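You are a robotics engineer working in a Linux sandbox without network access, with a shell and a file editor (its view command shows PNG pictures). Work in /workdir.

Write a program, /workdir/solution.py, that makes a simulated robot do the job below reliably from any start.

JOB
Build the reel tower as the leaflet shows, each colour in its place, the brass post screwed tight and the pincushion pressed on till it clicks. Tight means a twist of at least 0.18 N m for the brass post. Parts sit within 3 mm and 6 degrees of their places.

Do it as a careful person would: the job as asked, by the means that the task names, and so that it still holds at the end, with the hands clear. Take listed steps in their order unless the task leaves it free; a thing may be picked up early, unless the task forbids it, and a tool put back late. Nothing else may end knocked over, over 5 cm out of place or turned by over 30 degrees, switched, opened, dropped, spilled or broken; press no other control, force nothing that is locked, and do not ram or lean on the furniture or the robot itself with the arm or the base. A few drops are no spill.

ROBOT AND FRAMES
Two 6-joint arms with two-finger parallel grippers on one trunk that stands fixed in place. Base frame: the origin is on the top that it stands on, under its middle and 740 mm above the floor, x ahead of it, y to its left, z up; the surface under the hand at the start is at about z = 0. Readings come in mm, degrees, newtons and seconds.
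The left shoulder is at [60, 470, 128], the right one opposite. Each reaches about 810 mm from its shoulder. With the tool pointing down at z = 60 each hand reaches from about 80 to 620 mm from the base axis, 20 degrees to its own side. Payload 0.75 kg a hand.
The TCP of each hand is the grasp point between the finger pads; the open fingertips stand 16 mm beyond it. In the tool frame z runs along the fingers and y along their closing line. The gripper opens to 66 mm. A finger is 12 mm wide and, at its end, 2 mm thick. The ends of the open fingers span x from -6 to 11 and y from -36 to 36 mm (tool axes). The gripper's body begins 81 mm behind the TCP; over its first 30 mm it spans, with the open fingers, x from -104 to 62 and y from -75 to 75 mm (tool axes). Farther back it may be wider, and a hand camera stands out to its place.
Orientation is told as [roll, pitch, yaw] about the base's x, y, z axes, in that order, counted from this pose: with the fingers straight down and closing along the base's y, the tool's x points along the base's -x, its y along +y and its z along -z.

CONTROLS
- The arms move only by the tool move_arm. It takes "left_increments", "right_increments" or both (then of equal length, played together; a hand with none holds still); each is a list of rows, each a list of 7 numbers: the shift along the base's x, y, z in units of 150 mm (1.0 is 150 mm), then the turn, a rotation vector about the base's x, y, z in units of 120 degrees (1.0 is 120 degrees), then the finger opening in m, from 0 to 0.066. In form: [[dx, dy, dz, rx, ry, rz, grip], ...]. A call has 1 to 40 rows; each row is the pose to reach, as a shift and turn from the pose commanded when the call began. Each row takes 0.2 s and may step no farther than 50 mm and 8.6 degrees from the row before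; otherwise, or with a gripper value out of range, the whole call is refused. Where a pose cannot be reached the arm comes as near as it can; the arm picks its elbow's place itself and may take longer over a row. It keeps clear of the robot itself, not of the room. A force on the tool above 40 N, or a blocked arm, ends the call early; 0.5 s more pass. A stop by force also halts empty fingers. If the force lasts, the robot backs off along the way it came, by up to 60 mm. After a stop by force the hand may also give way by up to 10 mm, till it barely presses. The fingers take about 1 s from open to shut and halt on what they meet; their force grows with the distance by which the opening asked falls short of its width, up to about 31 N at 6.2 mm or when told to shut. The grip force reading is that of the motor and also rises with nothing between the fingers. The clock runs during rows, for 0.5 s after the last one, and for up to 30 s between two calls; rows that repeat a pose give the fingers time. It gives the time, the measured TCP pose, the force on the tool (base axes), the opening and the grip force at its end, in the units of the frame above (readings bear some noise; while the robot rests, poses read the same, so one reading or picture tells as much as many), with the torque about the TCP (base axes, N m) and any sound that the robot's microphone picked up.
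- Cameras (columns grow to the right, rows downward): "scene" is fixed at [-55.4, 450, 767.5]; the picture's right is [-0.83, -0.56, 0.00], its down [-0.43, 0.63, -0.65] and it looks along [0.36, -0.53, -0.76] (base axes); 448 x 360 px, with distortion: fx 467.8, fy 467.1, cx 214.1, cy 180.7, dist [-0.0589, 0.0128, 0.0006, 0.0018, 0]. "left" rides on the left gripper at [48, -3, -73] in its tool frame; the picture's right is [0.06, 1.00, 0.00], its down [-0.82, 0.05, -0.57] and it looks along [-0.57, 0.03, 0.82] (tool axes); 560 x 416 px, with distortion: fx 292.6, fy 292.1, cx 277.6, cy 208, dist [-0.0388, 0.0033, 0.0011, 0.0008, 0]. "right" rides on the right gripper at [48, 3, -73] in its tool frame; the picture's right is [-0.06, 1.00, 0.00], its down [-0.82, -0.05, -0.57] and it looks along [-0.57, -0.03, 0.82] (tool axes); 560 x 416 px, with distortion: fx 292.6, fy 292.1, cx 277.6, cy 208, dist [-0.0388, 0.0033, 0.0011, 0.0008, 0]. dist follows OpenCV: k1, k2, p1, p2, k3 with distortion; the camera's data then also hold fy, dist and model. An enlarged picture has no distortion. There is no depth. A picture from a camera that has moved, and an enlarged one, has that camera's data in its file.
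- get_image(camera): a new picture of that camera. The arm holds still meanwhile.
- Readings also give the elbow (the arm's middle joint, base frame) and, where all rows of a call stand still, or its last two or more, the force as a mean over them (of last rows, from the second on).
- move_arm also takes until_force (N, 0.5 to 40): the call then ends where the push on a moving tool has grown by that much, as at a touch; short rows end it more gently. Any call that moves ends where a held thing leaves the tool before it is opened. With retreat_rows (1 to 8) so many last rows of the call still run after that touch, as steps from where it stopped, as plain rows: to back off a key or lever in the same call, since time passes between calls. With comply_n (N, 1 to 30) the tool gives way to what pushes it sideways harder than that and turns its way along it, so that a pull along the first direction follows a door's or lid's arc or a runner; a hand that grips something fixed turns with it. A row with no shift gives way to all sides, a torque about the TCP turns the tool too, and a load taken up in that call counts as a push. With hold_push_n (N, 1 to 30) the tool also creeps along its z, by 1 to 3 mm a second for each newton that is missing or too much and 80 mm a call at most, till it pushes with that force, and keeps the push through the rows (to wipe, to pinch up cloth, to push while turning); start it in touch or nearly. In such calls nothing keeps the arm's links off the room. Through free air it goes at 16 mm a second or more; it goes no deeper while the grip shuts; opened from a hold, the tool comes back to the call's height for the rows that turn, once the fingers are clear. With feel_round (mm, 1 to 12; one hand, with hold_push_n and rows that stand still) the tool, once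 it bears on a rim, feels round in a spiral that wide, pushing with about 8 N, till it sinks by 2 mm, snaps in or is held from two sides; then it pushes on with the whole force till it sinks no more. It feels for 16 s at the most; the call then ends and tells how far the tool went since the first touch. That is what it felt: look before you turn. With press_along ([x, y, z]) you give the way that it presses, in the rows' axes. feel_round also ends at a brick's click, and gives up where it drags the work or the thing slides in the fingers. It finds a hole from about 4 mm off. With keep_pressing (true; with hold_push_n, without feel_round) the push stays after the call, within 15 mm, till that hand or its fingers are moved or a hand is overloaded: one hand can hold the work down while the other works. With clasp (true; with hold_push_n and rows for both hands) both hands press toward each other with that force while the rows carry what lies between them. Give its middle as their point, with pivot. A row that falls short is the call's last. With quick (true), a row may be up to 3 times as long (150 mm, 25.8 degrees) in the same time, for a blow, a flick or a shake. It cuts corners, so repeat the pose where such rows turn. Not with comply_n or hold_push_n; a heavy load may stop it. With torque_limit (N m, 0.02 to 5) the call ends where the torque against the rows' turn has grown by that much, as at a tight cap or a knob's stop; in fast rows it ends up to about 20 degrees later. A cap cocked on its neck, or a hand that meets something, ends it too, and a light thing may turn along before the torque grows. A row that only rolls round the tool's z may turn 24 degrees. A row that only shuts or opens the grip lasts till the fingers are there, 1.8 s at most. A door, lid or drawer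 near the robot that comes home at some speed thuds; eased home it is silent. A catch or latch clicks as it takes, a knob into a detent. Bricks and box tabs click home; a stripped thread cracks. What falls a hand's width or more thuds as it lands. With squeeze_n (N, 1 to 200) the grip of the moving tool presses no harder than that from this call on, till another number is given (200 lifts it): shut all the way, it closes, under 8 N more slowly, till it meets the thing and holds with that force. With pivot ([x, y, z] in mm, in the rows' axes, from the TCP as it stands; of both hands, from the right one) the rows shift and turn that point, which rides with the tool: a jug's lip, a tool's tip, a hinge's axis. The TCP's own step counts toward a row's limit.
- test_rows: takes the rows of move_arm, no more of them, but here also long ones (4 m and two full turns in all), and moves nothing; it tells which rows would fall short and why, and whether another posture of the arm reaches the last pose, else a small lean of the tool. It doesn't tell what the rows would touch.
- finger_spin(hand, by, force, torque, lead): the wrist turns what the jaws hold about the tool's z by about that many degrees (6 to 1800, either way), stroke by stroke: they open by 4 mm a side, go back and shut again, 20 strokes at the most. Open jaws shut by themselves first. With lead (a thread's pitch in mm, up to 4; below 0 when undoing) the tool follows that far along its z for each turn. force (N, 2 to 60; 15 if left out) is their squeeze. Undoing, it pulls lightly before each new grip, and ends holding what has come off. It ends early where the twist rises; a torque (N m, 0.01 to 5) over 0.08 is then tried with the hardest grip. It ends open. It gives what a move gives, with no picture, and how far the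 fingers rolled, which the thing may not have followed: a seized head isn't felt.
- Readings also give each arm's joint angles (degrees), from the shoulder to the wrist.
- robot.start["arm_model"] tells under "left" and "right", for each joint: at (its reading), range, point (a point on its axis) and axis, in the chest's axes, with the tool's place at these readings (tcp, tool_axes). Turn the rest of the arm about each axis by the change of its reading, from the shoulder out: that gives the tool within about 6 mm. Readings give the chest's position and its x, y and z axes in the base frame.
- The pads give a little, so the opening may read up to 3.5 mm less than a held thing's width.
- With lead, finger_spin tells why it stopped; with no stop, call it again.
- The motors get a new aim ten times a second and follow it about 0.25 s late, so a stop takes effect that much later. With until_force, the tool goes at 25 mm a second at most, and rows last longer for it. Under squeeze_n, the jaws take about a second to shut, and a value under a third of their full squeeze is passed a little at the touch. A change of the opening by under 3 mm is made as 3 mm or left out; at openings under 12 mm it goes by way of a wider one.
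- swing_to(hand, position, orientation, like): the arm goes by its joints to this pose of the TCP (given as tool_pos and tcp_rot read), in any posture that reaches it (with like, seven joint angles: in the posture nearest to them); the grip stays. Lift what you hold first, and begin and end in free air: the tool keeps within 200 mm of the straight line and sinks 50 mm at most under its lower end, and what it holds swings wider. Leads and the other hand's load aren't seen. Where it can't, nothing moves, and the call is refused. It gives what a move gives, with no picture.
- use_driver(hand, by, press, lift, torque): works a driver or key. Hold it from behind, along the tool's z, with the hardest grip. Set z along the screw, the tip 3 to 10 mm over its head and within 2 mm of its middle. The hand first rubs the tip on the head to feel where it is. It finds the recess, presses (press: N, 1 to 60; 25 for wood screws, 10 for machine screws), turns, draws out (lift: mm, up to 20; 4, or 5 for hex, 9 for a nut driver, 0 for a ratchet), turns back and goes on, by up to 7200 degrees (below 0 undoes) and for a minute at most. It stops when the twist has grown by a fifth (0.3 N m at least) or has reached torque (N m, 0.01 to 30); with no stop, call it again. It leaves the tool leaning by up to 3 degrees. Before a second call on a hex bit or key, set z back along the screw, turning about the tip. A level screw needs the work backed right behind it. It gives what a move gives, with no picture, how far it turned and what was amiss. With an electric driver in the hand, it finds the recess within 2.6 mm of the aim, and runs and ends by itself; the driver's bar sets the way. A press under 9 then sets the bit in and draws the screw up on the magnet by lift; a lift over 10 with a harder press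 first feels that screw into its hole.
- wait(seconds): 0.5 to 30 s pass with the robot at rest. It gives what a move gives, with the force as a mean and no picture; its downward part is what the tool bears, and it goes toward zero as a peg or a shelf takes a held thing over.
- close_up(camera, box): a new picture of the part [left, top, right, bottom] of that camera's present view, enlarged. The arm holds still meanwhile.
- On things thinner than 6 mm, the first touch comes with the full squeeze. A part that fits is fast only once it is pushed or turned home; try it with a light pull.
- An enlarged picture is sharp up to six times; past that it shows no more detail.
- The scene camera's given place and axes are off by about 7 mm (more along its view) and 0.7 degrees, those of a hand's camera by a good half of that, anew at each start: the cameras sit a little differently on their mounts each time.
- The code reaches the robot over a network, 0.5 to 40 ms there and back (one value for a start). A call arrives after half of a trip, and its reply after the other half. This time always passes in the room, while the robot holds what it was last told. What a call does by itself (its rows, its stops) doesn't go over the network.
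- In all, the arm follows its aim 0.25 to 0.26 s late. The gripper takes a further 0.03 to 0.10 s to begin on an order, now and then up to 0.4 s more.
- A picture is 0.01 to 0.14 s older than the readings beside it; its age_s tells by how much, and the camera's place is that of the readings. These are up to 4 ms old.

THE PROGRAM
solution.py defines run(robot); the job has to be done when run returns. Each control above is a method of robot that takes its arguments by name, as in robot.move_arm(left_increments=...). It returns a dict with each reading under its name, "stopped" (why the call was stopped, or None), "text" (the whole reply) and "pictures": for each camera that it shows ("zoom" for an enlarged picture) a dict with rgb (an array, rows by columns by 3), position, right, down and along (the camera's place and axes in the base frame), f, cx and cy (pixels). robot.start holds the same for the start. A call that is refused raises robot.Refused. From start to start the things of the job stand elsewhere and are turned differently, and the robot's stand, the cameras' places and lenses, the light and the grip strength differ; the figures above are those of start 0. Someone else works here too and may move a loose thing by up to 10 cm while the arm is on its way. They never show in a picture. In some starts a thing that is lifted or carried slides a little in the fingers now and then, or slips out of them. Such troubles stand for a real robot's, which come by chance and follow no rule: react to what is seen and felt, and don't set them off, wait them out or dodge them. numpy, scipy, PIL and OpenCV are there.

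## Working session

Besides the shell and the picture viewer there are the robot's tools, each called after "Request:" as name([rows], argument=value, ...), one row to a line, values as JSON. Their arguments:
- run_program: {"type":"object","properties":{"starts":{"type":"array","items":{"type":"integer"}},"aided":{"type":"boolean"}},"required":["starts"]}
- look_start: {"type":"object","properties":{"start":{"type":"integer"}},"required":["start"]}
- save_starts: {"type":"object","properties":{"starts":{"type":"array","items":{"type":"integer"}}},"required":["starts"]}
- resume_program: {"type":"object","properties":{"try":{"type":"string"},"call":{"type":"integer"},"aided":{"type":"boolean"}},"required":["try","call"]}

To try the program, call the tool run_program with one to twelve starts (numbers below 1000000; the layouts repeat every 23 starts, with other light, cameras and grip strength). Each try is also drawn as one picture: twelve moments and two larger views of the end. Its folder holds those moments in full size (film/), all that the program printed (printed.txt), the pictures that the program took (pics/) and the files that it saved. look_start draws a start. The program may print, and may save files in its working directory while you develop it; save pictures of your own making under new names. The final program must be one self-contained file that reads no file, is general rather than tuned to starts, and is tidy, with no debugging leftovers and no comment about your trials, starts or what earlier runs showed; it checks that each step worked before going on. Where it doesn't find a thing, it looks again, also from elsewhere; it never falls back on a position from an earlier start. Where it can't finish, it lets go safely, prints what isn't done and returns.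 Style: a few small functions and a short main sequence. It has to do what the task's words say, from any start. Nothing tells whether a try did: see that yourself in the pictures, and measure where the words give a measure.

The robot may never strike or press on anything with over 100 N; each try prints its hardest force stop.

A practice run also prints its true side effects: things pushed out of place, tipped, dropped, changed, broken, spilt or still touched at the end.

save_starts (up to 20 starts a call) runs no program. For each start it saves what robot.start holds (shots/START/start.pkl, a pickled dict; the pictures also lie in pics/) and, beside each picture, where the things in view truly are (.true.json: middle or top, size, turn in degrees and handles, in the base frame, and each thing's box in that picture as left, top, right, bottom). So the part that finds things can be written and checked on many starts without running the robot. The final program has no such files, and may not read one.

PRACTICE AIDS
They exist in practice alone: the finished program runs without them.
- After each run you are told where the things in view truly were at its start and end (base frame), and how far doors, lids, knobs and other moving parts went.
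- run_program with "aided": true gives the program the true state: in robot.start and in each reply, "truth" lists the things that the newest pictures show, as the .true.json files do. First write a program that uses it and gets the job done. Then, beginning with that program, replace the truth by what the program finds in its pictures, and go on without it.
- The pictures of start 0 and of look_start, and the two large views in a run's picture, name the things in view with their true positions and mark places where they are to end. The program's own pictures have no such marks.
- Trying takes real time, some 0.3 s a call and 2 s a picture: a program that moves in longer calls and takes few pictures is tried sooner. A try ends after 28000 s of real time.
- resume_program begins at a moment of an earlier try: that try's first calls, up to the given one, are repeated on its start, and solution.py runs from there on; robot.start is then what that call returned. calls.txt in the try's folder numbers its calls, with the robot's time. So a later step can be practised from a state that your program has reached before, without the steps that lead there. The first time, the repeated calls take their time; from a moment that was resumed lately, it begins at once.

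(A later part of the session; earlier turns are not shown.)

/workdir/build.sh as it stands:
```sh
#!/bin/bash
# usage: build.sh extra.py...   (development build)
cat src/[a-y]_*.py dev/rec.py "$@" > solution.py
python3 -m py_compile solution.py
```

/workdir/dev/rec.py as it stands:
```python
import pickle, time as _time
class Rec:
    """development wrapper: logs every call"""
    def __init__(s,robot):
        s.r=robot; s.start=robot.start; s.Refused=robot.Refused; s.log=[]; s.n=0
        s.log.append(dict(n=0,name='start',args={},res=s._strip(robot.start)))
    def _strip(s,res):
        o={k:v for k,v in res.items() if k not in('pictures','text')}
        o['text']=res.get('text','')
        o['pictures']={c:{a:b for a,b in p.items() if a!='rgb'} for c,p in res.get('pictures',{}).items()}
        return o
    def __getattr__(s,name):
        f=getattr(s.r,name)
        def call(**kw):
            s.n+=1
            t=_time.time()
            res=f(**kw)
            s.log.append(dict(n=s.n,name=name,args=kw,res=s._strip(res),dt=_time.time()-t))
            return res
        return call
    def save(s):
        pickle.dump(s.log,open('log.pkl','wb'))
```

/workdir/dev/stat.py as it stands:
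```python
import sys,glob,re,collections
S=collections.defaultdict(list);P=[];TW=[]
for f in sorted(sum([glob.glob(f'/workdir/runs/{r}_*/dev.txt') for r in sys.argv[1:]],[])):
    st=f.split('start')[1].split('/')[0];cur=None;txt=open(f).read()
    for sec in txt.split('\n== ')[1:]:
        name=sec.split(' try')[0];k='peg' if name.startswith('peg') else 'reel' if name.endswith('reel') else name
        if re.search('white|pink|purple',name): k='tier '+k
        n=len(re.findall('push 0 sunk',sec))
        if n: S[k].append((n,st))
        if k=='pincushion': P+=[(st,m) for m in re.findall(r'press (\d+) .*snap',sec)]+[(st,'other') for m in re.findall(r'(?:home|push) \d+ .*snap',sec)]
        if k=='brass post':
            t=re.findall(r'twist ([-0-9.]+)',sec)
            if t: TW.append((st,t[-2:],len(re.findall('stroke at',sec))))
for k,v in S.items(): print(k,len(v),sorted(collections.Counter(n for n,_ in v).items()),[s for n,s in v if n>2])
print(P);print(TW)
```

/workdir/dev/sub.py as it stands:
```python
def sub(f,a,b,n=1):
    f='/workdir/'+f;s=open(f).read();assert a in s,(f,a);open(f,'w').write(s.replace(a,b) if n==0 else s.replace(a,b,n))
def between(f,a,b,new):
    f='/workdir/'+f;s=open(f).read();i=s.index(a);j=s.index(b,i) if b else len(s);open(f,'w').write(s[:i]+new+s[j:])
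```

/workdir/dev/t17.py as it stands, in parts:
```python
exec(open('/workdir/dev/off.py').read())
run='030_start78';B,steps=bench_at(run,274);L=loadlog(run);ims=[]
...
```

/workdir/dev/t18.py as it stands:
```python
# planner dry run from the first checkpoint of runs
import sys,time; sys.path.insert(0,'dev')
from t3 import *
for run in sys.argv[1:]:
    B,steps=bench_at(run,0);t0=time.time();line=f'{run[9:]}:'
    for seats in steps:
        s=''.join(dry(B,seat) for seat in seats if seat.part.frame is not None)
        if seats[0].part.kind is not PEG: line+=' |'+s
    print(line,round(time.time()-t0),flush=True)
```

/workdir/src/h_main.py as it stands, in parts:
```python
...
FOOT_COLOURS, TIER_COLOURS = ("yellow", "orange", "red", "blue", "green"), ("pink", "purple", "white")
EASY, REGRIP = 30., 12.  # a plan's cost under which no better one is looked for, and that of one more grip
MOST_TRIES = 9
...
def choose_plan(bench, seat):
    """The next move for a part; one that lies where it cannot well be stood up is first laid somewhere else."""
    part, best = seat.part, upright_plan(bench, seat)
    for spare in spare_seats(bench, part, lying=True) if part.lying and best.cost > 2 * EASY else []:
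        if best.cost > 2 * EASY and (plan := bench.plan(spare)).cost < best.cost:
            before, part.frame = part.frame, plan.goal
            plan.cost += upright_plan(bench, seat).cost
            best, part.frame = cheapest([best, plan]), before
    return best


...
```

```bash
cat /tmp/a.txt /tmp/b.txt | cut -c1-260
```

```text
78: | gre3r12 blu_55r54 yel0r0 red1r0 ora2r12 | col2l12 | tie7l0 | bra_33l54@[ 221 -249]>3r0 | whi4r12 pin10r12 pur10r12 | pin9r12 65
54: | gre0r0 blu1r0 yel0r0 red0r0 ora0r0 | col10l24 | tie14l24 | bra_57r-90@_[ 300 -353]>28r54@[ 270 -473]>0r0 | whi2r12 pin3r0 pur1r0 | pin6r0 51
58: | gre0r0 blu1r0 yel0r0 red1r0 ora_15r54 | col5r24 | tie13l24 | bra_48r-56@[ 215 -295]>0r0 | whi3r12 pin10r-24 pur2r0 | pin3r0 29
63: | gre1r0 blu0r0 yel0r0 red0r0 ora1r0 | col3r12 | tie13l24 | bra_39r90@_[ 303 -321]>26r54@[ 214 -290]>0r0 | whi2r12 pin4r0 pur1r0 | pin5r0 33
64: | gre1r0 blu0r0 yel0r0 red0r0 ora3r12 | col4l24 | tie5l12 | bra_29r54@[ 214 -190]>2r0 | whi2r12 pin_39r90E@_[ 214 -220]>20r54 pur_23r54 | pin8r12 57
69: | gre0r0 blu1r0 yel1r0 red1r0 ora_17r54 | col0r0 | tie13l24 | bra_30r-56@[ 212 -322]>0r0 | whi2r12 pin3r0 pur2r0 | pin6r0 16
70: | gre2r12 blu9r-24 yel0r0 red2r12 ora_24r54@[ 418 -187]>2r12 | col1l0 | tie5l0 | bra_60l-72@_[207 113]>28l54@[ 418 -187]>0r0 | whi7r12 pin7r0 pur9r0 | pin10r12 91
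74: | gre1r0 blu_12r54 yel_27r-46 red0r0 ora3r0 | col3r24 | tie12l24 | bra_30r54@[ 370 -290]>0r0 | whi2r12 pin3r0 pur1r0 | pin5r0 29
76: | gre1r0 blu1r0 yel_19r54 red1r0 ora1r0 | col0r0 | tie8l12 | bra_23r44@[ 424 -244]>0r0 | whi3r12 pin3r0 pur1r0 | pin5r0 17
80: | gre0r0 blu2r0 yel_11r54 red2r0 ora2l12 | col2l0 | tie4l0 | bra_45r90@_[ 275 -339]>30r54@[ 365 -159]>2r0 | whi14l24 pin8r12 pur9r12 | pin8r12 63
82: | gre1r0 blu0r0 yel_42r-46 red1r0 ora1r0 | col0r0 | tie12l24 | bra_55r90@_[ 305 -323]>26r54@[ 335 -324]>0r0 | whi2r12 pin2r0 pur2r0 | pin4r0 53
48: | gre1r0 blu1r0 yel0r0 red1r0 ora_15r54 | col0r0 | tie9l24 | bra_29r-56@[ 220 -289]>0r0 | whi2r12 pin3r0 pur2r0 | pin7r0 21
49: | gre10r-24 blu1r0 yel0r0 red0r0 ora0r0 | col1r0 | tie10l24 | bra_51r-72@_[ 335 -354]>25r54@[ 365 -324]>0r0 | whi2r12 pin3r0 pur2r0 | pin5r0 37
50: | gre1r0 blu1r0 yel0r0 red2r0 ora8r-24 | col3r24 | tie12l24 | bra_44r90@_[ 357 -319]>30r-46@[ 267 -378]>0r0 | whi2r12 pin3r0 pur1r0 | pin5r0 65
52: | gre1r0 blu7r0 yel0r0 red1r0 ora2r0 | col_48r90@_[ 363 -262]>28r54@[ 273 -472]>0r0 | tie12l24 | bra_43r90@_[ 423 -292]>30r54@[424 158]>20r44@[ 423 -322]>0r0 | whi2r12 pin2r0 pur2r0 | pin6r0 209
56: | gre1r0 blu1r0 yel0r0 red2r0 ora1r0 | col7l24 | tie5l24 | bra_29r54@[425 162]>23r44@[ 245 -378]>0r0 | whi8r34 pin3r0 pur2r0 | pin5r0 24
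61: | gre2r0 blu1r0 yel0r0 red3r12 ora_21r-36 | col3r24 | tie7l12 | bra_24r54@[ 365 -266]>0r0 | whi2r12 pin_16r54 pur2r0 | pin4r0 24
65: | gre7r-24 blu0r0 yel1r0 red1r0 ora0r0 | col0r0 | tie13l24 | bra_45r-72@_[ 427 -288]>30r-46@[ 217 -347]>0r0 | whi2r12 pin4r0 pur1r0 | pin7r0 86
66: | gre1r0 blu1r0 yel0r0 red1r0 ora2r0 | col0r0 | tie11l24 | bra_58r108@_[ 334 -318]>25r54@[ 214 -288]>0r0 | whi2r12 pin_44r-56 pur2r0 | pin4r0 88
21: | gre1r0 blu1r0 yel0r0 red1r0 ora0r0 | col3r24 | tie8l24 | bra_54r90@_[ 214 -290]>41r54@[432 156]>21r44@[ 214 -290]>0r0 | whi2r12 pin10r-24 pur3r0 | pin6r0 56
37: | gre0r0 blu0r0 yel0r0 red0r0 ora1r0 | col6l24 | tie13l24 | bra_40r90@_[ 347 -464]>25r54@[ 347 -464]>0r0 | whi2r12 pin3r0 pur1r0 | pin5r0 28
39: | gre0r0 blu0r0 yel_45r54 red2r12 ora1r0 | col0r0 | tie12r24 | bra_51r90@_[ 217 -289]>36r-56@[ 217 -349]>0r0 | whi2r12 pin2r0 pur2r0 | pin3r0 82
45: | gre1r0 blu_11r54 yel_33r54 red2r12 ora0r0 | col0r0 | tie8l24 | bra_24r54@[ 216 -289]>0r0 | whi2r12 pin3r0 pur3r0 | pin6r0 38
```

```bash
cd /workdir && cat > /tmp/e.py <<'E'
import sys;sys.path.insert(0,'/workdir/dev')
from sub import *
sub('src/h_main.py','''EASY, REGRIP = 30., 12.  # a plan's cost under which no better one is looked for, and that of one more grip''',
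'''EASY, AWKWARD = 30., 48.  # a plan's cost from which it is worth one more grip, and two more, to avoid it
REGRIP = 12.  # the cost of one more grip''')
sub('src/h_main.py','if part.lying and best.cost > 2 * EASY else []:\n        if best.cost > 2 * EASY and','if part.lying and best.cost > AWKWARD else []:\n        if best.cost > AWKWARD and')
E
python3 /tmp/e.py; grep -n 'EASY\|AWKWARD' src/*.py; (OMP_NUM_THREADS=1 python3 dev/t18.py 030_start{78,70} > /tmp/a.txt 2>&1 & OMP_NUM_THREADS=1 python3 dev/t18.py 030_start{54,82} 029_start66 > /tmp/b.txt 2>&1; wait); cat /tmp/a.txt /tmp/b.txt; python3 dev/stat.py 030 | cut -c1-250; grep TROUBLE runs/030_start{54,74,76,80,82}/dev.txt | cut -c1-120
```

```text
src/h_main.py:6:EASY, AWKWARD = 30., 48.  # a plan's cost from which it is worth one more grip, and two more, to avoid it
src/h_main.py:64:    for spare in spare_seats(bench, seat.part) if best.cost > EASY else []:
src/h_main.py:65:        if best.cost > EASY:
src/h_main.py:74:    for spare in spare_seats(bench, part, lying=True) if part.lying and best.cost > AWKWARD else []:
src/h_main.py:75:        if best.cost > AWKWARD and (plan := bench.plan(spare)).cost < best.cost:
src/h_main.py:131:        if plan.cost < 2 * EASY and arm.holding:
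78: | gre3r12 blu_25r90E@_[ 221 -189]>12r44 yel0r0 red1r0 ora2r12 | col2l12 | tie7l0 | bra_33l54@[ 221 -249]>3r0 | whi4r12 pin10r12 pur10r12 | pin9r12 61
70: | gre2r12 blu9r-24 yel0r0 red2r12 ora_24r54@[ 418 -187]>2r12 | col1l0 | tie5l0 | bra_60l-72@_[207 113]>28l54@[ 418 -187]>0r0 | whi7r12 pin7r0 pur9r0 | pin10r12 82
54: | gre0r0 blu1r0 yel0r0 red0r0 ora0r0 | col10l24 | tie14l24 | bra_57r-72@_[210   7]>24l54@[450 -83]>0r0 | whi2r12 pin3r0 pur1r0 | pin6r0 141
82: | gre1r0 blu0r0 yel_42r-46 red1r0 ora1r0 | col0r0 | tie12l24 | bra_41l108@_[430 156]>24l44@[430 156]>21r44@[ 335 -324]>0r0 | whi2r12 pin2r0 pur2r0 | pin4r0 77
66: | gre1r0 blu1r0 yel0r0 red1r0 ora2r0 | col0r0 | tie11l24 | bra_58r108@_[ 334 -318]>25r54@[ 214 -288]>0r0 | whi2r12 pin_44r-56 pur2r0 | pin4r0 87
peg 60 [(1, 57), (2, 2), (3, 1)] ['69']
reel 58 [(1, 57), (2, 1)] []
column 10 [(1, 8), (2, 1), (5, 1)] ['64']
tier 10 [(1, 10)] []
brass post 10 [(1, 10)] []
tier peg 30 [(1, 27), (2, 2), (3, 1)] ['64']
tier reel 30 [(1, 28), (2, 1), (3, 1)] ['70']
pincushion 10 [(1, 10)] []
[('54', '25'), ('58', '25'), ('63', '25'), ('64', '25'), ('69', '25'), ('70', '25'), ('74', '25'), ('76', '25'), ('80', '30'), ('82', '25')]
[('54', ['0.3', '0.33'], 6), ('58', ['0.29', '0.31'], 6), ('63', ['0.29', '0.29'], 6), ('64', ['0.27', '0.36'], 6), ('69', ['0.27', '0.32'], 6), ('70', ['0.28', '0.33'], 6), ('74', ['0.28', '0.32'], 6), ('76', ['0.29', '0.31'], 6), ('80', ['0.3', '0.
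runs/030_start54/dev.txt:TROUBLE the right arm was stopped: stopped in row 3 (right hand): the held thing left the tool;
runs/030_start74/dev.txt:TROUBLE the orange reel is not where it was
runs/030_start76/dev.txt:TROUBLE the yellow reel cannot be lined up with its seat
runs/030_start80/dev.txt:TROUBLE the right arm was stopped: stopped in row 3 (right hand): the held thing left the tool;
runs/030_start82/dev.txt:TROUBLE the tier is not where it was
```

```bash
cd /workdir && ./build.sh dev/common.py && cp -r src bak/src_031
```

```text
(no output)
```

Request:
run_program(starts=[78,83,84,85,88,89,90,91,94,95,96,98])

```text
start 78: the program ran to its end; ended at 1118 s after 844 calls; force stops 0; side effects: none; picture: runs/031_start78/film.png
truly, at the start (base frame, mm): reel peg middle [255.0, 300.0, 40.0], turned -90.0 degrees; silk reel middle [486.0, -217.0, 31.0], turned 179.0 degrees; reel peg middle [255.0, 252.0, 40.0], turned -90.0 degrees; silk reel middle [221.0, -301.0, 31.0], turned -173.0 degrees; reel peg middle [255.0, 204.0, 40.0], turned -90.0 degrees; silk reel middle [333.0, -424.0, 22.0], turned 177.0 degrees; reel peg middle [255.0, 156.0, 40.0], turned -90.0 degrees; silk reel middle [244.0, 106.0, 31.0], turned 45.0 degrees; reel peg middle [310.0, 300.0, 40.0], turned -90.0 degrees; silk reel middle [128.0, -302.0, 13.0], turned -95.0 degrees; reel peg middle [310.0, 252.0, 40.0], turned -90.0 degrees; silk reel middle [489.0, -301.0, 31.0], turned 131.0 degrees; reel peg middle [310.0, 204.0, 40.0], turned -90.0 degrees; silk reel middle [192.0, -370.0, 31.0], turned 77.0 degrees; reel peg middle [310.0, 156.0, 40.0], turned -90.0 degrees; silk reel middle [420.0, -33.0, 31.0], turned 46.0 degrees
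truly, at the end (base frame, mm): silk reel middle [246.0, 21.0, 55.0], turned 164.0 degrees; reel peg middle [367.0, -20.0, 50.0], turned -89.0 degrees; silk reel middle [321.0, 45.0, 55.0], turned -160.0 degrees; reel peg middle [321.0, -83.0, 50.0], turned 138.0 degrees; silk reel middle [368.0, -19.0, 55.0], turned -138.0 degrees; reel peg middle [337.0, -22.0, 142.0], turned -30.0 degrees; silk reel middle [321.0, -83.0, 55.0], turned 30.0 degrees; silk reel middle [247.0, -59.0, 55.0], turned 102.0 degrees; reel peg middle [246.0, -59.0, 50.0], turned -123.0 degrees; silk reel middle [283.0, 14.0, 144.0], turned -140.0 degrees; reel peg middle [283.0, 13.0, 142.0], turned -104.0 degrees; silk reel middle [338.0, -22.0, 144.0], turned -178.0 degrees; reel peg middle [281.0, -51.0, 142.0], turned -91.0 degrees; silk reel middle [281.0, -50.0, 144.0], turned -29.0 degrees; tower column middle [300.0, -20.0, 78.0], turned 149.0 degrees; upper tier middle [295.0, -28.0, 115.0], turned 147.0 degrees
Trying again: the blue reel is not where it was.
The tower is built.

start 83: the program ran to its end; ended at 1061 s after 814 calls; force stops 0; side effects: none; picture: runs/031_start83/film.png
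truly, at the start (base frame, mm): reel peg middle [255.0, 200.0, 40.0], turned -90.0 degrees; silk reel middle [366.0, -296.0, 31.0], turned -25.0 degrees; reel peg middle [255.0, 152.0, 40.0], turned -90.0 degrees; silk reel middle [227.0, -461.0, 31.0], turned 78.0 degrees; reel peg middle [255.0, 104.0, 40.0], turned -90.0 degrees; silk reel middle [317.0, -495.0, 31.0], turned -143.0 degrees; reel peg middle [255.0, 56.0, 40.0], turned -90.0 degrees; silk reel middle [32.0, -176.0, 22.0], turned -145.0 degrees; reel peg middle [310.0, 200.0, 40.0], turned -90.0 degrees; silk reel middle [223.0, -243.0, 31.0], turned 109.0 degrees; reel peg middle [310.0, 152.0, 40.0], turned -90.0 degrees; silk reel middle [385.0, -363.0, 31.0], turned 73.0 degrees; reel peg middle [310.0, 104.0, 40.0], turned -90.0 degrees; silk reel middle [209.0, -309.0, 31.0], turned 50.0 degrees; reel peg middle [310.0, 56.0, 40.0], turned -90.0 degrees; silk reel middle [436.0, -74.0, 31.0], turned 28.0 degrees
truly, at the end (base frame, mm): reel peg middle [321.0, -56.0, 50.0], turned -104.0 degrees; silk reel middle [246.0, -81.0, 55.0], turned 16.0 degrees; silk reel middle [321.0, -55.0, 55.0], turned 139.0 degrees; silk reel middle [367.0, -120.0, 55.0], turned -97.0 degrees; reel peg middle [337.0, -121.0, 142.0], turned 15.0 degrees; silk reel middle [320.0, -183.0, 55.0], turned 170.0 degrees; silk reel middle [245.0, -160.0, 55.0], turned 124.0 degrees; silk reel middle [282.0, -87.0, 144.0], turned 178.0 degrees; reel peg middle [283.0, -87.0, 142.0], turned -106.0 degrees; silk reel middle [338.0, -121.0, 144.0], turned 5.0 degrees; reel peg middle [280.0, -150.0, 142.0], turned -89.0 degrees; silk reel middle [281.0, -150.0, 144.0], turned 57.0 degrees; tower column middle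 [300.0, -120.0, 78.0], turned -92.0 degrees; upper tier middle [295.0, -127.0, 115.0], turned 148.0 degrees; brass post middle [300.0, -120.0, 152.0], turned 157.0 degrees; tower pincushion middle [300.0, -120.0, 190.0], turned 13.0 degrees
The tower is built.

start 84: the program ran to its end; ended at 1062 s after 806 calls; force stops 0; side effects: none; picture: runs/031_start84/film.png
truly, at the start (base frame, mm): reel peg middle [255.0, 250.0, 40.0], turned -90.0 degrees; silk reel middle [444.0, -66.0, 31.0], turned -13.0 degrees; reel peg middle [255.0, 202.0, 40.0], turned -90.0 degrees; silk reel middle [134.0, -283.0, 13.0], turned -98.0 degrees; reel peg middle [255.0, 154.0, 40.0], turned -90.0 degrees; silk reel middle [363.0, -430.0, 31.0], turned 42.0 degrees; reel peg middle [255.0, 106.0, 40.0], turned -90.0 degrees; silk reel middle [180.0, -379.0, 31.0], turned 9.0 degrees; reel peg middle [310.0, 250.0, 40.0], turned -90.0 degrees; silk reel middle [272.0, -289.0, 31.0], turned 180.0 degrees; reel peg middle [310.0, 202.0, 40.0], turned -90.0 degrees; silk reel middle [454.0, -353.0, 31.0], turned -102.0 degrees; reel peg middle [310.0, 154.0, 40.0], turned -90.0 degrees; silk reel middle [130.0, -215.0, 13.0], turned -97.0 degrees; reel peg middle [310.0, 106.0, 40.0], turned -90.0 degrees; silk reel middle [474.0, -190.0, 31.0], turned 4.0 degrees
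truly, at the end (base frame, mm): reel peg middle [321.0, -5.0, 50.0], turned -105.0 degrees; silk reel middle [247.0, -29.0, 55.0], turned -13.0 degrees; reel peg middle [368.0, -70.0, 50.0], turned -76.0 degrees; silk reel middle [321.0, -5.0, 55.0], turned -60.0 degrees; reel peg middle [321.0, -133.0, 50.0], turned -103.0 degrees; silk reel middle [368.0, -70.0, 55.0], turned 87.0 degrees; reel peg middle [338.0, -70.0, 142.0], turned -20.0 degrees; silk reel middle [321.0, -132.0, 55.0], turned 23.0 degrees; reel peg middle [246.0, -30.0, 50.0], turned -123.0 degrees; silk reel middle [246.0, -108.0, 55.0], turned -165.0 degrees; reel peg middle [246.0, -109.0, 50.0], turned -106.0 degrees; silk reel middle [283.0, -36.0, 144.0], turned 2.0 degrees; reel peg middle [283.0, -37.0, 142.0], turned -112.0 degrees; silk reel middle [338.0, -70.0, 144.0], turned 44.0 degrees; silk reel middle [282.0, -101.0, 144.0], turned 17.0 degrees; tower column middle [300.0, -69.0, 78.0], turned 30.0 degrees
The tower is built.

start 85: the program ran to its end; ended at 1261 s after 1044 calls; force stops 0; side effects: none; picture: runs/031_start85/film.png
truly, at the start (base frame, mm): reel peg middle [255.0, 200.0, 40.0], turned -90.0 degrees; silk reel middle [458.0, -12.0, 31.0], turned 136.0 degrees; reel peg middle [255.0, 152.0, 40.0], turned -90.0 degrees; silk reel middle [215.0, -377.0, 31.0], turned -29.0 degrees; reel peg middle [255.0, 104.0, 40.0], turned -90.0 degrees; silk reel middle [355.0, -544.0, 13.0], turned 180.0 degrees; reel peg middle [255.0, 56.0, 40.0], turned -90.0 degrees; silk reel middle [146.0, -73.0, 22.0], turned 20.0 degrees; reel peg middle [310.0, 200.0, 40.0], turned -90.0 degrees; silk reel middle [162.0, -185.0, 22.0], turned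 -17.0 degrees; reel peg middle [310.0, 152.0, 40.0], turned -90.0 degrees; silk reel middle [332.0, -348.0, 31.0], turned 54.0 degrees; reel peg middle [310.0, 104.0, 40.0], turned -90.0 degrees; silk reel middle [42.0, -227.0, 22.0], turned -123.0 degrees; reel peg middle [310.0, 56.0, 40.0], turned -90.0 degrees; silk reel middle [480.0, -296.0, 31.0], turned 67.0 degrees
truly, at the end (base frame, mm): reel peg middle [321.0, -56.0, 50.0], turned -89.0 degrees; silk reel middle [246.0, -80.0, 55.0], turned 151.0 degrees; reel peg middle [367.0, -120.0, 50.0], turned -123.0 degrees; silk reel middle [321.0, -55.0, 55.0], turned 1.0 degrees; reel peg middle [321.0, -183.0, 50.0], turned -120.0 degrees; silk reel middle [368.0, -120.0, 55.0], turned -49.0 degrees; reel peg middle [337.0, -120.0, 142.0], turned 2.0 degrees; silk reel middle [321.0, -184.0, 55.0], turned -10.0 degrees; reel peg middle [246.0, -80.0, 50.0], turned -105.0 degrees; silk reel middle [247.0, -158.0, 55.0], turned -32.0 degrees; reel peg middle [246.0, -158.0, 50.0], turned 21.0 degrees; silk reel middle [283.0, -86.0, 144.0], turned 144.0 degrees; reel peg middle [283.0, -86.0, 142.0], turned -104.0 degrees; silk reel middle [337.0, -121.0, 144.0], turned 147.0 degrees; reel peg middle [281.0, -150.0, 142.0], turned -90.0 degrees; silk reel middle [281.0, -150.0, 144.0], turned 98.0 degrees
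Trying again: the yellow reel cannot be lined up with its seat.
Trying again: the pincushion cannot be lined up with its seat.
The tower is built.

start 88: the program ran to its end; ended at 1118 s after 854 calls; force stops 0; side effects: none; picture: runs/031_start88/film.png
truly, at the start (base frame, mm): reel peg middle [255.0, 200.0, 40.0], turned -90.0 degrees; silk reel middle [448.0, -115.0, 31.0], turned 51.0 degrees; reel peg middle [255.0, 152.0, 40.0], turned -90.0 degrees; silk reel middle [161.0, -143.0, 22.0], turned -88.0 degrees; silk reel middle [330.0, -502.0, 31.0], turned 93.0 degrees; reel peg middle [310.0, 200.0, 40.0], turned -90.0 degrees; reel peg middle [310.0, 152.0, 40.0], turned -90.0 degrees; silk reel middle [320.0, -433.0, 31.0], turned -163.0 degrees; reel peg middle [310.0, 104.0, 40.0], turned -90.0 degrees; silk reel middle [262.0, -244.0, 31.0], turned -127.0 degrees; reel peg middle [310.0, 56.0, 40.0], turned -90.0 degrees; silk reel middle [355.0, -245.0, 31.0], turned -22.0 degrees; tower column middle [405.0, -240.0, 67.0], turned -112.0 degrees; upper tier middle [444.0, 164.0, 16.0], turned 94.0 degrees; brass post middle [427.0, -173.0, 22.0], turned -13.0 degrees; tower pincushion middle [466.0, -382.0, 25.0], turned 58.0 degrees
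truly, at the end (base frame, mm): reel peg middle [321.0, -55.0, 50.0], turned -101.0 degrees; silk reel middle [246.0, -79.0, 55.0], turned 55.0 degrees; reel peg middle [368.0, -119.0, 50.0], turned -123.0 degrees; silk reel middle [322.0, -55.0, 55.0], turned -103.0 degrees; reel peg middle [321.0, -183.0, 50.0], turned -124.0 degrees; silk reel middle [368.0, -119.0, 55.0], turned 153.0 degrees; reel peg middle [337.0, -120.0, 142.0], turned 1.0 degrees; silk reel middle [322.0, -183.0, 55.0], turned 57.0 degrees; silk reel middle [247.0, -158.0, 55.0], turned -165.0 degrees; reel peg middle [246.0, -159.0, 50.0], turned 9.0 degrees; silk reel middle [282.0, -86.0, 144.0], turned -58.0 degrees; reel peg middle [282.0, -87.0, 142.0], turned -106.0 degrees; silk reel middle [337.0, -119.0, 144.0], turned 112.0 degrees; reel peg middle [281.0, -151.0, 142.0], turned -92.0 degrees; silk reel middle [281.0, -150.0, 144.0], turned 8.0 degrees; upper tier middle [295.0, -111.0, 115.0], turned 29.0 degrees
Trying again: the red reel is not where it was.
The tower is built.

start 89: the program ran to its end; ended at 1186 s after 926 calls; force stops 0; side effects: none; picture: runs/031_start89/film.png
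truly, at the start (base frame, mm): reel peg middle [255.0, 200.0, 40.0], turned -90.0 degrees; silk reel middle [347.0, -270.0, 31.0], turned 75.0 degrees; reel peg middle [255.0, 152.0, 40.0], turned -90.0 degrees; silk reel middle [212.0, -509.0, 31.0], turned 134.0 degrees; reel peg middle [255.0, 104.0, 40.0], turned -90.0 degrees; silk reel middle [409.0, -355.0, 31.0], turned -64.0 degrees; reel peg middle [255.0, 56.0, 40.0], turned -90.0 degrees; reel peg middle [310.0, 200.0, 40.0], turned -90.0 degrees; silk reel middle [229.0, -411.0, 31.0], turned -179.0 degrees; reel peg middle [310.0, 152.0, 40.0], turned -90.0 degrees; silk reel middle [365.0, -440.0, 31.0], turned 149.0 degrees; reel peg middle [310.0, 104.0, 40.0], turned -90.0 degrees; silk reel middle [141.0, -32.0, 13.0], turned 93.0 degrees; reel peg middle [310.0, 56.0, 40.0], turned -90.0 degrees; silk reel middle [454.0, -142.0, 31.0], turned 168.0 degrees; tower column middle [456.0, -227.0, 67.0], turned -20.0 degrees
truly, at the end (base frame, mm): silk reel middle [246.0, -79.0, 55.0], turned 90.0 degrees; reel peg middle [367.0, -119.0, 50.0], turned -121.0 degrees; silk reel middle [321.0, -55.0, 55.0], turned -135.0 degrees; reel peg middle [321.0, -183.0, 50.0], turned -118.0 degrees; silk reel middle [368.0, -119.0, 55.0], turned -31.0 degrees; reel peg middle [336.0, -122.0, 142.0], turned -6.0 degrees; silk reel middle [321.0, -183.0, 55.0], turned -180.0 degrees; silk reel middle [282.0, -86.0, 144.0], turned -107.0 degrees; reel peg middle [283.0, -86.0, 142.0], turned -93.0 degrees; silk reel middle [336.0, -122.0, 144.0], turned -166.0 degrees; silk reel middle [281.0, -150.0, 144.0], turned -165.0 degrees; tower column middle [300.0, -119.0, 78.0], turned 29.0 degrees; upper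 tier middle [295.0, -111.0, 115.0], turned 28.0 degrees; brass post middle [300.0, -119.0, 152.0], turned -22.0 degrees; tower pincushion middle [300.0, -119.0, 190.0], turned 8.0 degrees
The tower is built.

start 90: the program ran to its end; ended at 1144 s after 907 calls; force stops 0; side effects: none; picture: runs/031_start90/film.png
truly, at the start (base frame, mm): reel peg middle [255.0, 200.0, 40.0], turned -90.0 degrees; silk reel middle [418.0, -177.0, 31.0], turned -42.0 degrees; reel peg middle [255.0, 152.0, 40.0], turned -90.0 degrees; silk reel middle [203.0, -241.0, 31.0], turned -83.0 degrees; reel peg middle [255.0, 104.0, 40.0], turned -90.0 degrees; silk reel middle [399.0, -462.0, 31.0], turned -89.0 degrees; reel peg middle [255.0, 56.0, 40.0], turned -90.0 degrees; silk reel middle [275.0, -335.0, 31.0], turned -80.0 degrees; reel peg middle [310.0, 200.0, 40.0], turned -90.0 degrees; silk reel middle [242.0, -285.0, 31.0], turned -70.0 degrees; reel peg middle [310.0, 152.0, 40.0], turned -90.0 degrees; silk reel middle [490.0, -385.0, 31.0], turned -173.0 degrees; reel peg middle [310.0, 104.0, 40.0], turned -90.0 degrees; silk reel middle [206.0, -481.0, 31.0], turned 172.0 degrees; reel peg middle [310.0, 56.0, 40.0], turned -90.0 degrees; silk reel middle [481.0, -213.0, 31.0], turned 137.0 degrees
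truly, at the end (base frame, mm): reel peg middle [321.0, -55.0, 50.0], turned -92.0 degrees; silk reel middle [247.0, -79.0, 55.0], turned -14.0 degrees; reel peg middle [368.0, -119.0, 50.0], turned -124.0 degrees; silk reel middle [322.0, -55.0, 55.0], turned -84.0 degrees; silk reel middle [368.0, -119.0, 55.0], turned -45.0 degrees; reel peg middle [337.0, -121.0, 142.0], turned 25.0 degrees; silk reel middle [322.0, -182.0, 55.0], turned -22.0 degrees; silk reel middle [247.0, -158.0, 55.0], turned -103.0 degrees; reel peg middle [246.0, -158.0, 50.0], turned -105.0 degrees; silk reel middle [283.0, -86.0, 144.0], turned -143.0 degrees; reel peg middle [283.0, -87.0, 142.0], turned -87.0 degrees; silk reel middle [338.0, -121.0, 144.0], turned 171.0 degrees; reel peg middle [281.0, -151.0, 142.0], turned -88.0 degrees; silk reel middle [280.0, -151.0, 144.0], turned 173.0 degrees; tower column middle [300.0, -119.0, 78.0], turned -91.0 degrees; upper tier middle [295.0, -128.0, 115.0], turned 148.0 degrees
The tower is built.

start 91: the program ran to its end; ended at 1089 s after 844 calls; force stops 0; side effects: none; picture: runs/031_start91/film.png
truly, at the start (base frame, mm): reel peg middle [255.0, 200.0, 40.0], turned -90.0 degrees; silk reel middle [483.0, -52.0, 31.0], turned 60.0 degrees; reel peg middle [255.0, 152.0, 40.0], turned -90.0 degrees; silk reel middle [177.0, -163.0, 31.0], turned -150.0 degrees; reel peg middle [255.0, 104.0, 40.0], turned -90.0 degrees; silk reel middle [323.0, -549.0, 13.0], turned -4.0 degrees; reel peg middle [255.0, 56.0, 40.0], turned -90.0 degrees; silk reel middle [217.0, -439.0, 31.0], turned 72.0 degrees; reel peg middle [310.0, 200.0, 40.0], turned -90.0 degrees; silk reel middle [140.0, -173.0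, 13.0], turned 90.0 degrees; reel peg middle [310.0, 152.0, 40.0], turned -90.0 degrees; reel peg middle [310.0, 104.0, 40.0], turned -90.0 degrees; silk reel middle [265.0, -426.0, 31.0], turned -136.0 degrees; reel peg middle [310.0, 56.0, 40.0], turned -90.0 degrees; silk reel middle [483.0, -215.0, 31.0], turned 92.0 degrees; tower column middle [475.0, -167.0, 67.0], turned 70.0 degrees
truly, at the end (base frame, mm): reel peg middle [321.0, -56.0, 50.0], turned -101.0 degrees; silk reel middle [246.0, -79.0, 55.0], turned 75.0 degrees; reel peg middle [367.0, -120.0, 50.0], turned -122.0 degrees; silk reel middle [322.0, -55.0, 55.0], turned -120.0 degrees; silk reel middle [367.0, -119.0, 55.0], turned -105.0 degrees; reel peg middle [338.0, -121.0, 142.0], turned 25.0 degrees; silk reel middle [321.0, -183.0, 55.0], turned 101.0 degrees; silk reel middle [247.0, -159.0, 55.0], turned -105.0 degrees; reel peg middle [246.0, -159.0, 50.0], turned 12.0 degrees; silk reel middle [283.0, -87.0, 144.0], turned 172.0 degrees; reel peg middle [283.0, -87.0, 142.0], turned -93.0 degrees; silk reel middle [338.0, -120.0, 144.0], turned -153.0 degrees; reel peg middle [282.0, -151.0, 142.0], turned -87.0 degrees; silk reel middle [282.0, -151.0, 144.0], turned 120.0 degrees; tower column middle [301.0, -119.0, 78.0], turned 30.0 degrees; upper tier middle [296.0, -128.0, 115.0], turned 149.0 degrees
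Trying again: the yellow reel cannot be lined up with its seat.
The tower is built.

start 94: the program ran to its end; ended at 1033 s after 764 calls; force stops 0; side effects: none; picture: runs/031_start94/film.png
truly, at the start (base frame, mm): reel peg middle [255.0, 200.0, 40.0], turned -90.0 degrees; silk reel middle [285.0, -3.0, 31.0], turned 35.0 degrees; reel peg middle [255.0, 152.0, 40.0], turned -90.0 degrees; silk reel middle [131.0, -243.0, 13.0], turned -83.0 degrees; reel peg middle [255.0, 104.0, 40.0], turned -90.0 degrees; silk reel middle [385.0, -482.0, 31.0], turned -14.0 degrees; reel peg middle [255.0, 56.0, 40.0], turned -90.0 degrees; silk reel middle [179.0, -73.0, 31.0], turned -30.0 degrees; reel peg middle [310.0, 200.0, 40.0], turned -90.0 degrees; silk reel middle [217.0, -438.0, 31.0], turned -172.0 degrees; reel peg middle [310.0, 152.0, 40.0], turned -90.0 degrees; silk reel middle [418.0, -390.0, 31.0], turned 55.0 degrees; reel peg middle [310.0, 104.0, 40.0], turned -90.0 degrees; silk reel middle [220.0, -502.0, 31.0], turned 28.0 degrees; reel peg middle [310.0, 56.0, 40.0], turned -90.0 degrees; silk reel middle [470.0, -282.0, 31.0], turned -18.0 degrees
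truly, at the end (base frame, mm): reel peg middle [321.0, -56.0, 50.0], turned -90.0 degrees; silk reel middle [247.0, -79.0, 55.0], turned 19.0 degrees; reel peg middle [368.0, -119.0, 50.0], turned -122.0 degrees; silk reel middle [322.0, -56.0, 55.0], turned 120.0 degrees; silk reel middle [368.0, -119.0, 55.0], turned 31.0 degrees; reel peg middle [338.0, -122.0, 142.0], turned 15.0 degrees; silk reel middle [322.0, -182.0, 55.0], turned -60.0 degrees; reel peg middle [246.0, -80.0, 50.0], turned -122.0 degrees; silk reel middle [247.0, -158.0, 55.0], turned -137.0 degrees; reel peg middle [246.0, -158.0, 50.0], turned 11.0 degrees; silk reel middle [284.0, -86.0, 144.0], turned 161.0 degrees; reel peg middle [284.0, -86.0, 142.0], turned -92.0 degrees; silk reel middle [338.0, -122.0, 144.0], turned 43.0 degrees; reel peg middle [280.0, -150.0, 142.0], turned -88.0 degrees; silk reel middle [280.0, -150.0, 144.0], turned 12.0 degrees; tower column middle [300.0, -119.0, 78.0], turned 28.0 degrees
The tower is built.

start 95: the program ran to its end; ended at 1185 s after 940 calls; force stops 0; side effects: none; picture: runs/031_start95/film.png
truly, at the start (base frame, mm): reel peg middle [255.0, 200.0, 40.0], turned -90.0 degrees; silk reel middle [283.0, -2.0, 31.0], turned 54.0 degrees; reel peg middle [255.0, 152.0, 40.0], turned -90.0 degrees; silk reel middle [271.0, -468.0, 31.0], turned -40.0 degrees; reel peg middle [255.0, 104.0, 40.0], turned -90.0 degrees; silk reel middle [321.0, -466.0, 31.0], turned 8.0 degrees; reel peg middle [255.0, 56.0, 40.0], turned -90.0 degrees; silk reel middle [183.0, -433.0, 31.0], turned 136.0 degrees; reel peg middle [310.0, 200.0, 40.0], turned -90.0 degrees; silk reel middle [197.0, -362.0, 31.0],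 turned 87.0 degrees; reel peg middle [310.0, 152.0, 40.0], turned -90.0 degrees; silk reel middle [387.0, -479.0, 31.0], turned 6.0 degrees; reel peg middle [310.0, 104.0, 40.0], turned -90.0 degrees; silk reel middle [210.0, -238.0, 31.0], turned -74.0 degrees; reel peg middle [310.0, 56.0, 40.0], turned -90.0 degrees; silk reel middle [431.0, -71.0, 31.0], turned 143.0 degrees
truly, at the end (base frame, mm): reel peg middle [321.0, -56.0, 50.0], turned -79.0 degrees; silk reel middle [246.0, -80.0, 55.0], turned 38.0 degrees; reel peg middle [368.0, -119.0, 50.0], turned -124.0 degrees; silk reel middle [322.0, -56.0, 55.0], turned 15.0 degrees; reel peg middle [321.0, -183.0, 50.0], turned -106.0 degrees; silk reel middle [368.0, -119.0, 55.0], turned 81.0 degrees; reel peg middle [337.0, -121.0, 142.0], turned 9.0 degrees; silk reel middle [321.0, -183.0, 55.0], turned -165.0 degrees; reel peg middle [246.0, -80.0, 50.0], turned -105.0 degrees; silk reel middle [247.0, -159.0, 55.0], turned 104.0 degrees; silk reel middle [283.0, -87.0, 144.0], turned 123.0 degrees; reel peg middle [283.0, -87.0, 142.0], turned -90.0 degrees; silk reel middle [337.0, -121.0, 144.0], turned -92.0 degrees; reel peg middle [281.0, -151.0, 142.0], turned -88.0 degrees; silk reel middle [281.0, -151.0, 144.0], turned 139.0 degrees; tower column middle [300.0, -120.0, 78.0], turned 149.0 degrees
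Trying again: the yellow reel is not where it was.
The tower is built.

start 96: the program ran to its end; ended at 1143 s after 882 calls; force stops 0; side effects: none; picture: runs/031_start96/film.png
truly, at the start (base frame, mm): reel peg middle [255.0, 200.0, 40.0], turned -90.0 degrees; silk reel middle [413.0, -125.0, 31.0], turned 11.0 degrees; reel peg middle [255.0, 152.0, 40.0], turned -90.0 degrees; silk reel middle [199.0, -507.0, 31.0], turned 136.0 degrees; reel peg middle [255.0, 104.0, 40.0], turned -90.0 degrees; silk reel middle [350.0, -461.0, 31.0], turned -135.0 degrees; reel peg middle [255.0, 56.0, 40.0], turned -90.0 degrees; silk reel middle [127.0, -289.0, 22.0], turned 135.0 degrees; reel peg middle [310.0, 200.0, 40.0], turned -90.0 degrees; silk reel middle [243.0, -363.0, 31.0], turned -162.0 degrees; reel peg middle [310.0, 152.0, 40.0], turned -90.0 degrees; silk reel middle [295.0, -489.0, 31.0], turned 168.0 degrees; reel peg middle [310.0, 104.0, 40.0], turned -90.0 degrees; silk reel middle [195.0, -272.0, 31.0], turned 54.0 degrees; reel peg middle [310.0, 56.0, 40.0], turned -90.0 degrees; silk reel middle [310.0, 18.0, 31.0], turned 146.0 degrees
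truly, at the end (base frame, mm): reel peg middle [321.0, -56.0, 50.0], turned -102.0 degrees; silk reel middle [246.0, -81.0, 55.0], turned 70.0 degrees; reel peg middle [367.0, -120.0, 50.0], turned -121.0 degrees; silk reel middle [320.0, -56.0, 55.0], turned -75.0 degrees; reel peg middle [321.0, -183.0, 50.0], turned -122.0 degrees; silk reel middle [368.0, -120.0, 55.0], turned -105.0 degrees; reel peg middle [338.0, -120.0, 142.0], turned 16.0 degrees; silk reel middle [321.0, -183.0, 55.0], turned 0.0 degrees; silk reel middle [246.0, -159.0, 55.0], turned -134.0 degrees; silk reel middle [284.0, -86.0, 144.0], turned -72.0 degrees; reel peg middle [283.0, -86.0, 142.0], turned -93.0 degrees; silk reel middle [338.0, -120.0, 144.0], turned -6.0 degrees; reel peg middle [281.0, -150.0, 142.0], turned -105.0 degrees; silk reel middle [281.0, -150.0, 144.0], turned 132.0 degrees; tower column middle [300.0, -119.0, 78.0], turned -91.0 degrees; upper tier middle [296.0, -111.0, 115.0], turned 28.0 degrees
The tower is built.

start 98: the program ran to its end; ended at 1359 s after 1008 calls; force stops 0; side effects: none; picture: runs/031_start98/film.png
truly, at the start (base frame, mm): reel peg middle [255.0, 200.0, 40.0], turned -90.0 degrees; silk reel middle [317.0, -248.0, 31.0], turned 52.0 degrees; reel peg middle [255.0, 152.0, 40.0], turned -90.0 degrees; silk reel middle [201.0, -387.0, 31.0], turned 1.0 degrees; reel peg middle [255.0, 104.0, 40.0], turned -90.0 degrees; silk reel middle [308.0, -500.0, 31.0], turned -115.0 degrees; reel peg middle [255.0, 56.0, 40.0], turned -90.0 degrees; silk reel middle [225.0, 10.0, 31.0], turned 41.0 degrees; reel peg middle [310.0, 200.0, 40.0], turned -90.0 degrees; reel peg middle [310.0, 152.0,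 40.0], turned -90.0 degrees; silk reel middle [393.0, -450.0, 31.0], turned -162.0 degrees; reel peg middle [310.0, 104.0, 40.0], turned -90.0 degrees; silk reel middle [124.0, -205.0, 22.0], turned 4.0 degrees; reel peg middle [311.0, 55.0, 40.0], turned -79.0 degrees; silk reel middle [466.0, -187.0, 31.0], turned -158.0 degrees; tower column middle [307.0, 19.0, 24.0], turned 83.0 degrees
truly, at the end (base frame, mm): silk reel middle [245.0, -79.0, 55.0], turned 52.0 degrees; reel peg middle [367.0, -119.0, 50.0], turned -122.0 degrees; silk reel middle [322.0, -55.0, 55.0], turned 31.0 degrees; reel peg middle [321.0, -183.0, 50.0], turned -105.0 degrees; silk reel middle [367.0, -119.0, 55.0], turned -56.0 degrees; reel peg middle [338.0, -120.0, 142.0], turned 14.0 degrees; silk reel middle [321.0, -183.0, 55.0], turned 26.0 degrees; reel peg middle [246.0, -80.0, 50.0], turned -124.0 degrees; silk reel middle [246.0, -159.0, 55.0], turned -102.0 degrees; reel peg middle [246.0, -159.0, 50.0], turned 14.0 degrees; silk reel middle [284.0, -86.0, 144.0], turned -43.0 degrees; reel peg middle [284.0, -86.0, 142.0], turned -103.0 degrees; silk reel middle [338.0, -120.0, 144.0], turned -72.0 degrees; reel peg middle [281.0, -150.0, 142.0], turned -81.0 degrees; silk reel middle [281.0, -149.0, 144.0], turned -128.0 degrees; tower column middle [300.0, -119.0, 78.0], turned -92.0 degrees
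Trying again: the left arm was stopped: stopped in row 3 (left hand): the held thing left the tool; the commanded pose is now the measured one.
The tower is built.
```

```bash
cd /workdir; cat dev/t7.py; python3 dev/t7.py 031; ls runs/031_start94 | grep -v '^v\|^ck'; python3 dev/stat.py 031 | head -8 | cut -c1-200
```

```text
import sys,glob,pickle,numpy as np
for d in sum([sorted(glob.glob(f'runs/{r}_*')) for r in sys.argv[1:]],[]):
    F=pickle.load(open(d+'/fits.pkl','rb'));yaw=lambda T:np.degrees(np.arctan2(T[1,0],T[0,0]))
    f0=[f for f in F if f[1]=='foot'][0];y0=yaw(f0[3]);o=[];last=''
    for k,f in enumerate(F):
        if f[1] in('tier','column') and f[4][2,3]>(100 if f[1]=='tier' else 15) and np.linalg.norm(f[4][:2,3]-f0[3][:2,3])<10:
            nxt=F[min(k+1,len(F)-1)][1];tag='c' if f[1]=='column' else {'peg':'p','bra':'B','pin':'C','col':'T','tie':'T'}.get(nxt[:3],'r') if nxt!='pink reel' else 'r'
            o.append(f'{tag}{(yaw(f[4])-y0+60)%120-60:.1f}')
    print(d[5:],' '.join(o))
031_start78 c-1.8 c0.1 c0.2 T-0.3 c0.0 T-0.0 B0.1 B0.2 c-0.0 p-3.5 p-3.4 p1.2 p-2.2 r-2.6 r-1.9 r-2.0
031_start83 c0.9 c-1.4 c-1.1 T-0.9 B-0.9 B-0.9 c-1.1 p-1.9 p-2.2 p-2.7 r-2.5 r-1.8 r-1.8
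031_start84 c-0.4 c-0.5 c-0.1 c-0.5 T-0.5 B-0.3 B-0.3 c-0.5 p-2.6 p-0.4 p-2.3 p-1.2 r-0.9 r-0.5 r-0.1
031_start85 c-0.0 c-0.4 c0.2 T0.2 B0.3 B0.3 c0.2 p-2.5 p-2.2 p-1.7 r-1.5 r-1.0 r-0.9
031_start88 c-0.1 c-0.5 c-0.5 T-0.6 B-0.5 B-0.5 c-0.5 p-2.9 p-2.5 p-2.7 r-1.2 r-0.8 r-0.2
031_start89 c-0.5 c-0.4 c-1.5 T-1.3 B-1.2 B-1.2 c-1.5 p-3.1 p-3.3 p-1.1 p-1.2 p-1.3 p-3.1 r-2.6 r-1.2 r-2.1
031_start90 c-0.5 c-0.3 c-0.5 T-0.6 B-0.5 B-0.6 c-0.5 p-2.4 p-2.4 p-1.2 r0.1 r0.1 r-1.1 r-0.3 r-1.4
031_start91 c-2.1 c-1.5 c-1.3 T-1.3 B-1.2 B-1.2 c-1.3 p-3.2 p-2.9 p-1.4 r-1.8 r-1.2 r-1.3
031_start94 c0.7 c-0.5 c-0.9 T-0.9 B-0.8 B-0.8 c-0.9 p-3.4 p-3.6 p-3.1 r-3.9 r-3.2 r-3.1
031_start95 c0.1 c0.2 c-1.8 T-1.7 B-1.1 B-1.1 c-1.8 p-2.5 p-2.8 p-1.1 r-2.4 r-2.1 r-1.7
031_start96 c-0.3 c-0.5 c1.0 T1.0 B0.9 B0.9 c1.0 p-2.3 p-2.1 p-2.1 p2.0 p0.9 r-2.1 r-1.7 r-1.3
031_start98 c0.8 c0.5 c-0.6 T-0.6 B-0.4 B-0.3 c-0.6 p-2.6 p-2.6 p-2.7 r-2.7 r-2.2 r-2.0
calls.txt
dev.txt
film
film.png
fits.pkl
follows.pkl
log.pkl
pics
printed.txt
solution.py
peg 60 [(1, 54), (2, 5), (4, 1)] ['85']
reel 60 [(1, 60)] []
column 12 [(1, 10), (2, 2)] []
tier 12 [(1, 11), (2, 1)] []
brass post 12 [(1, 12)] []
tier peg 36 [(1, 32), (2, 3), (4, 1)] ['89']
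tier reel 36 [(1, 35), (3, 1)] ['90']
pincushion 12 [(1, 11), (2, 1)] []
```

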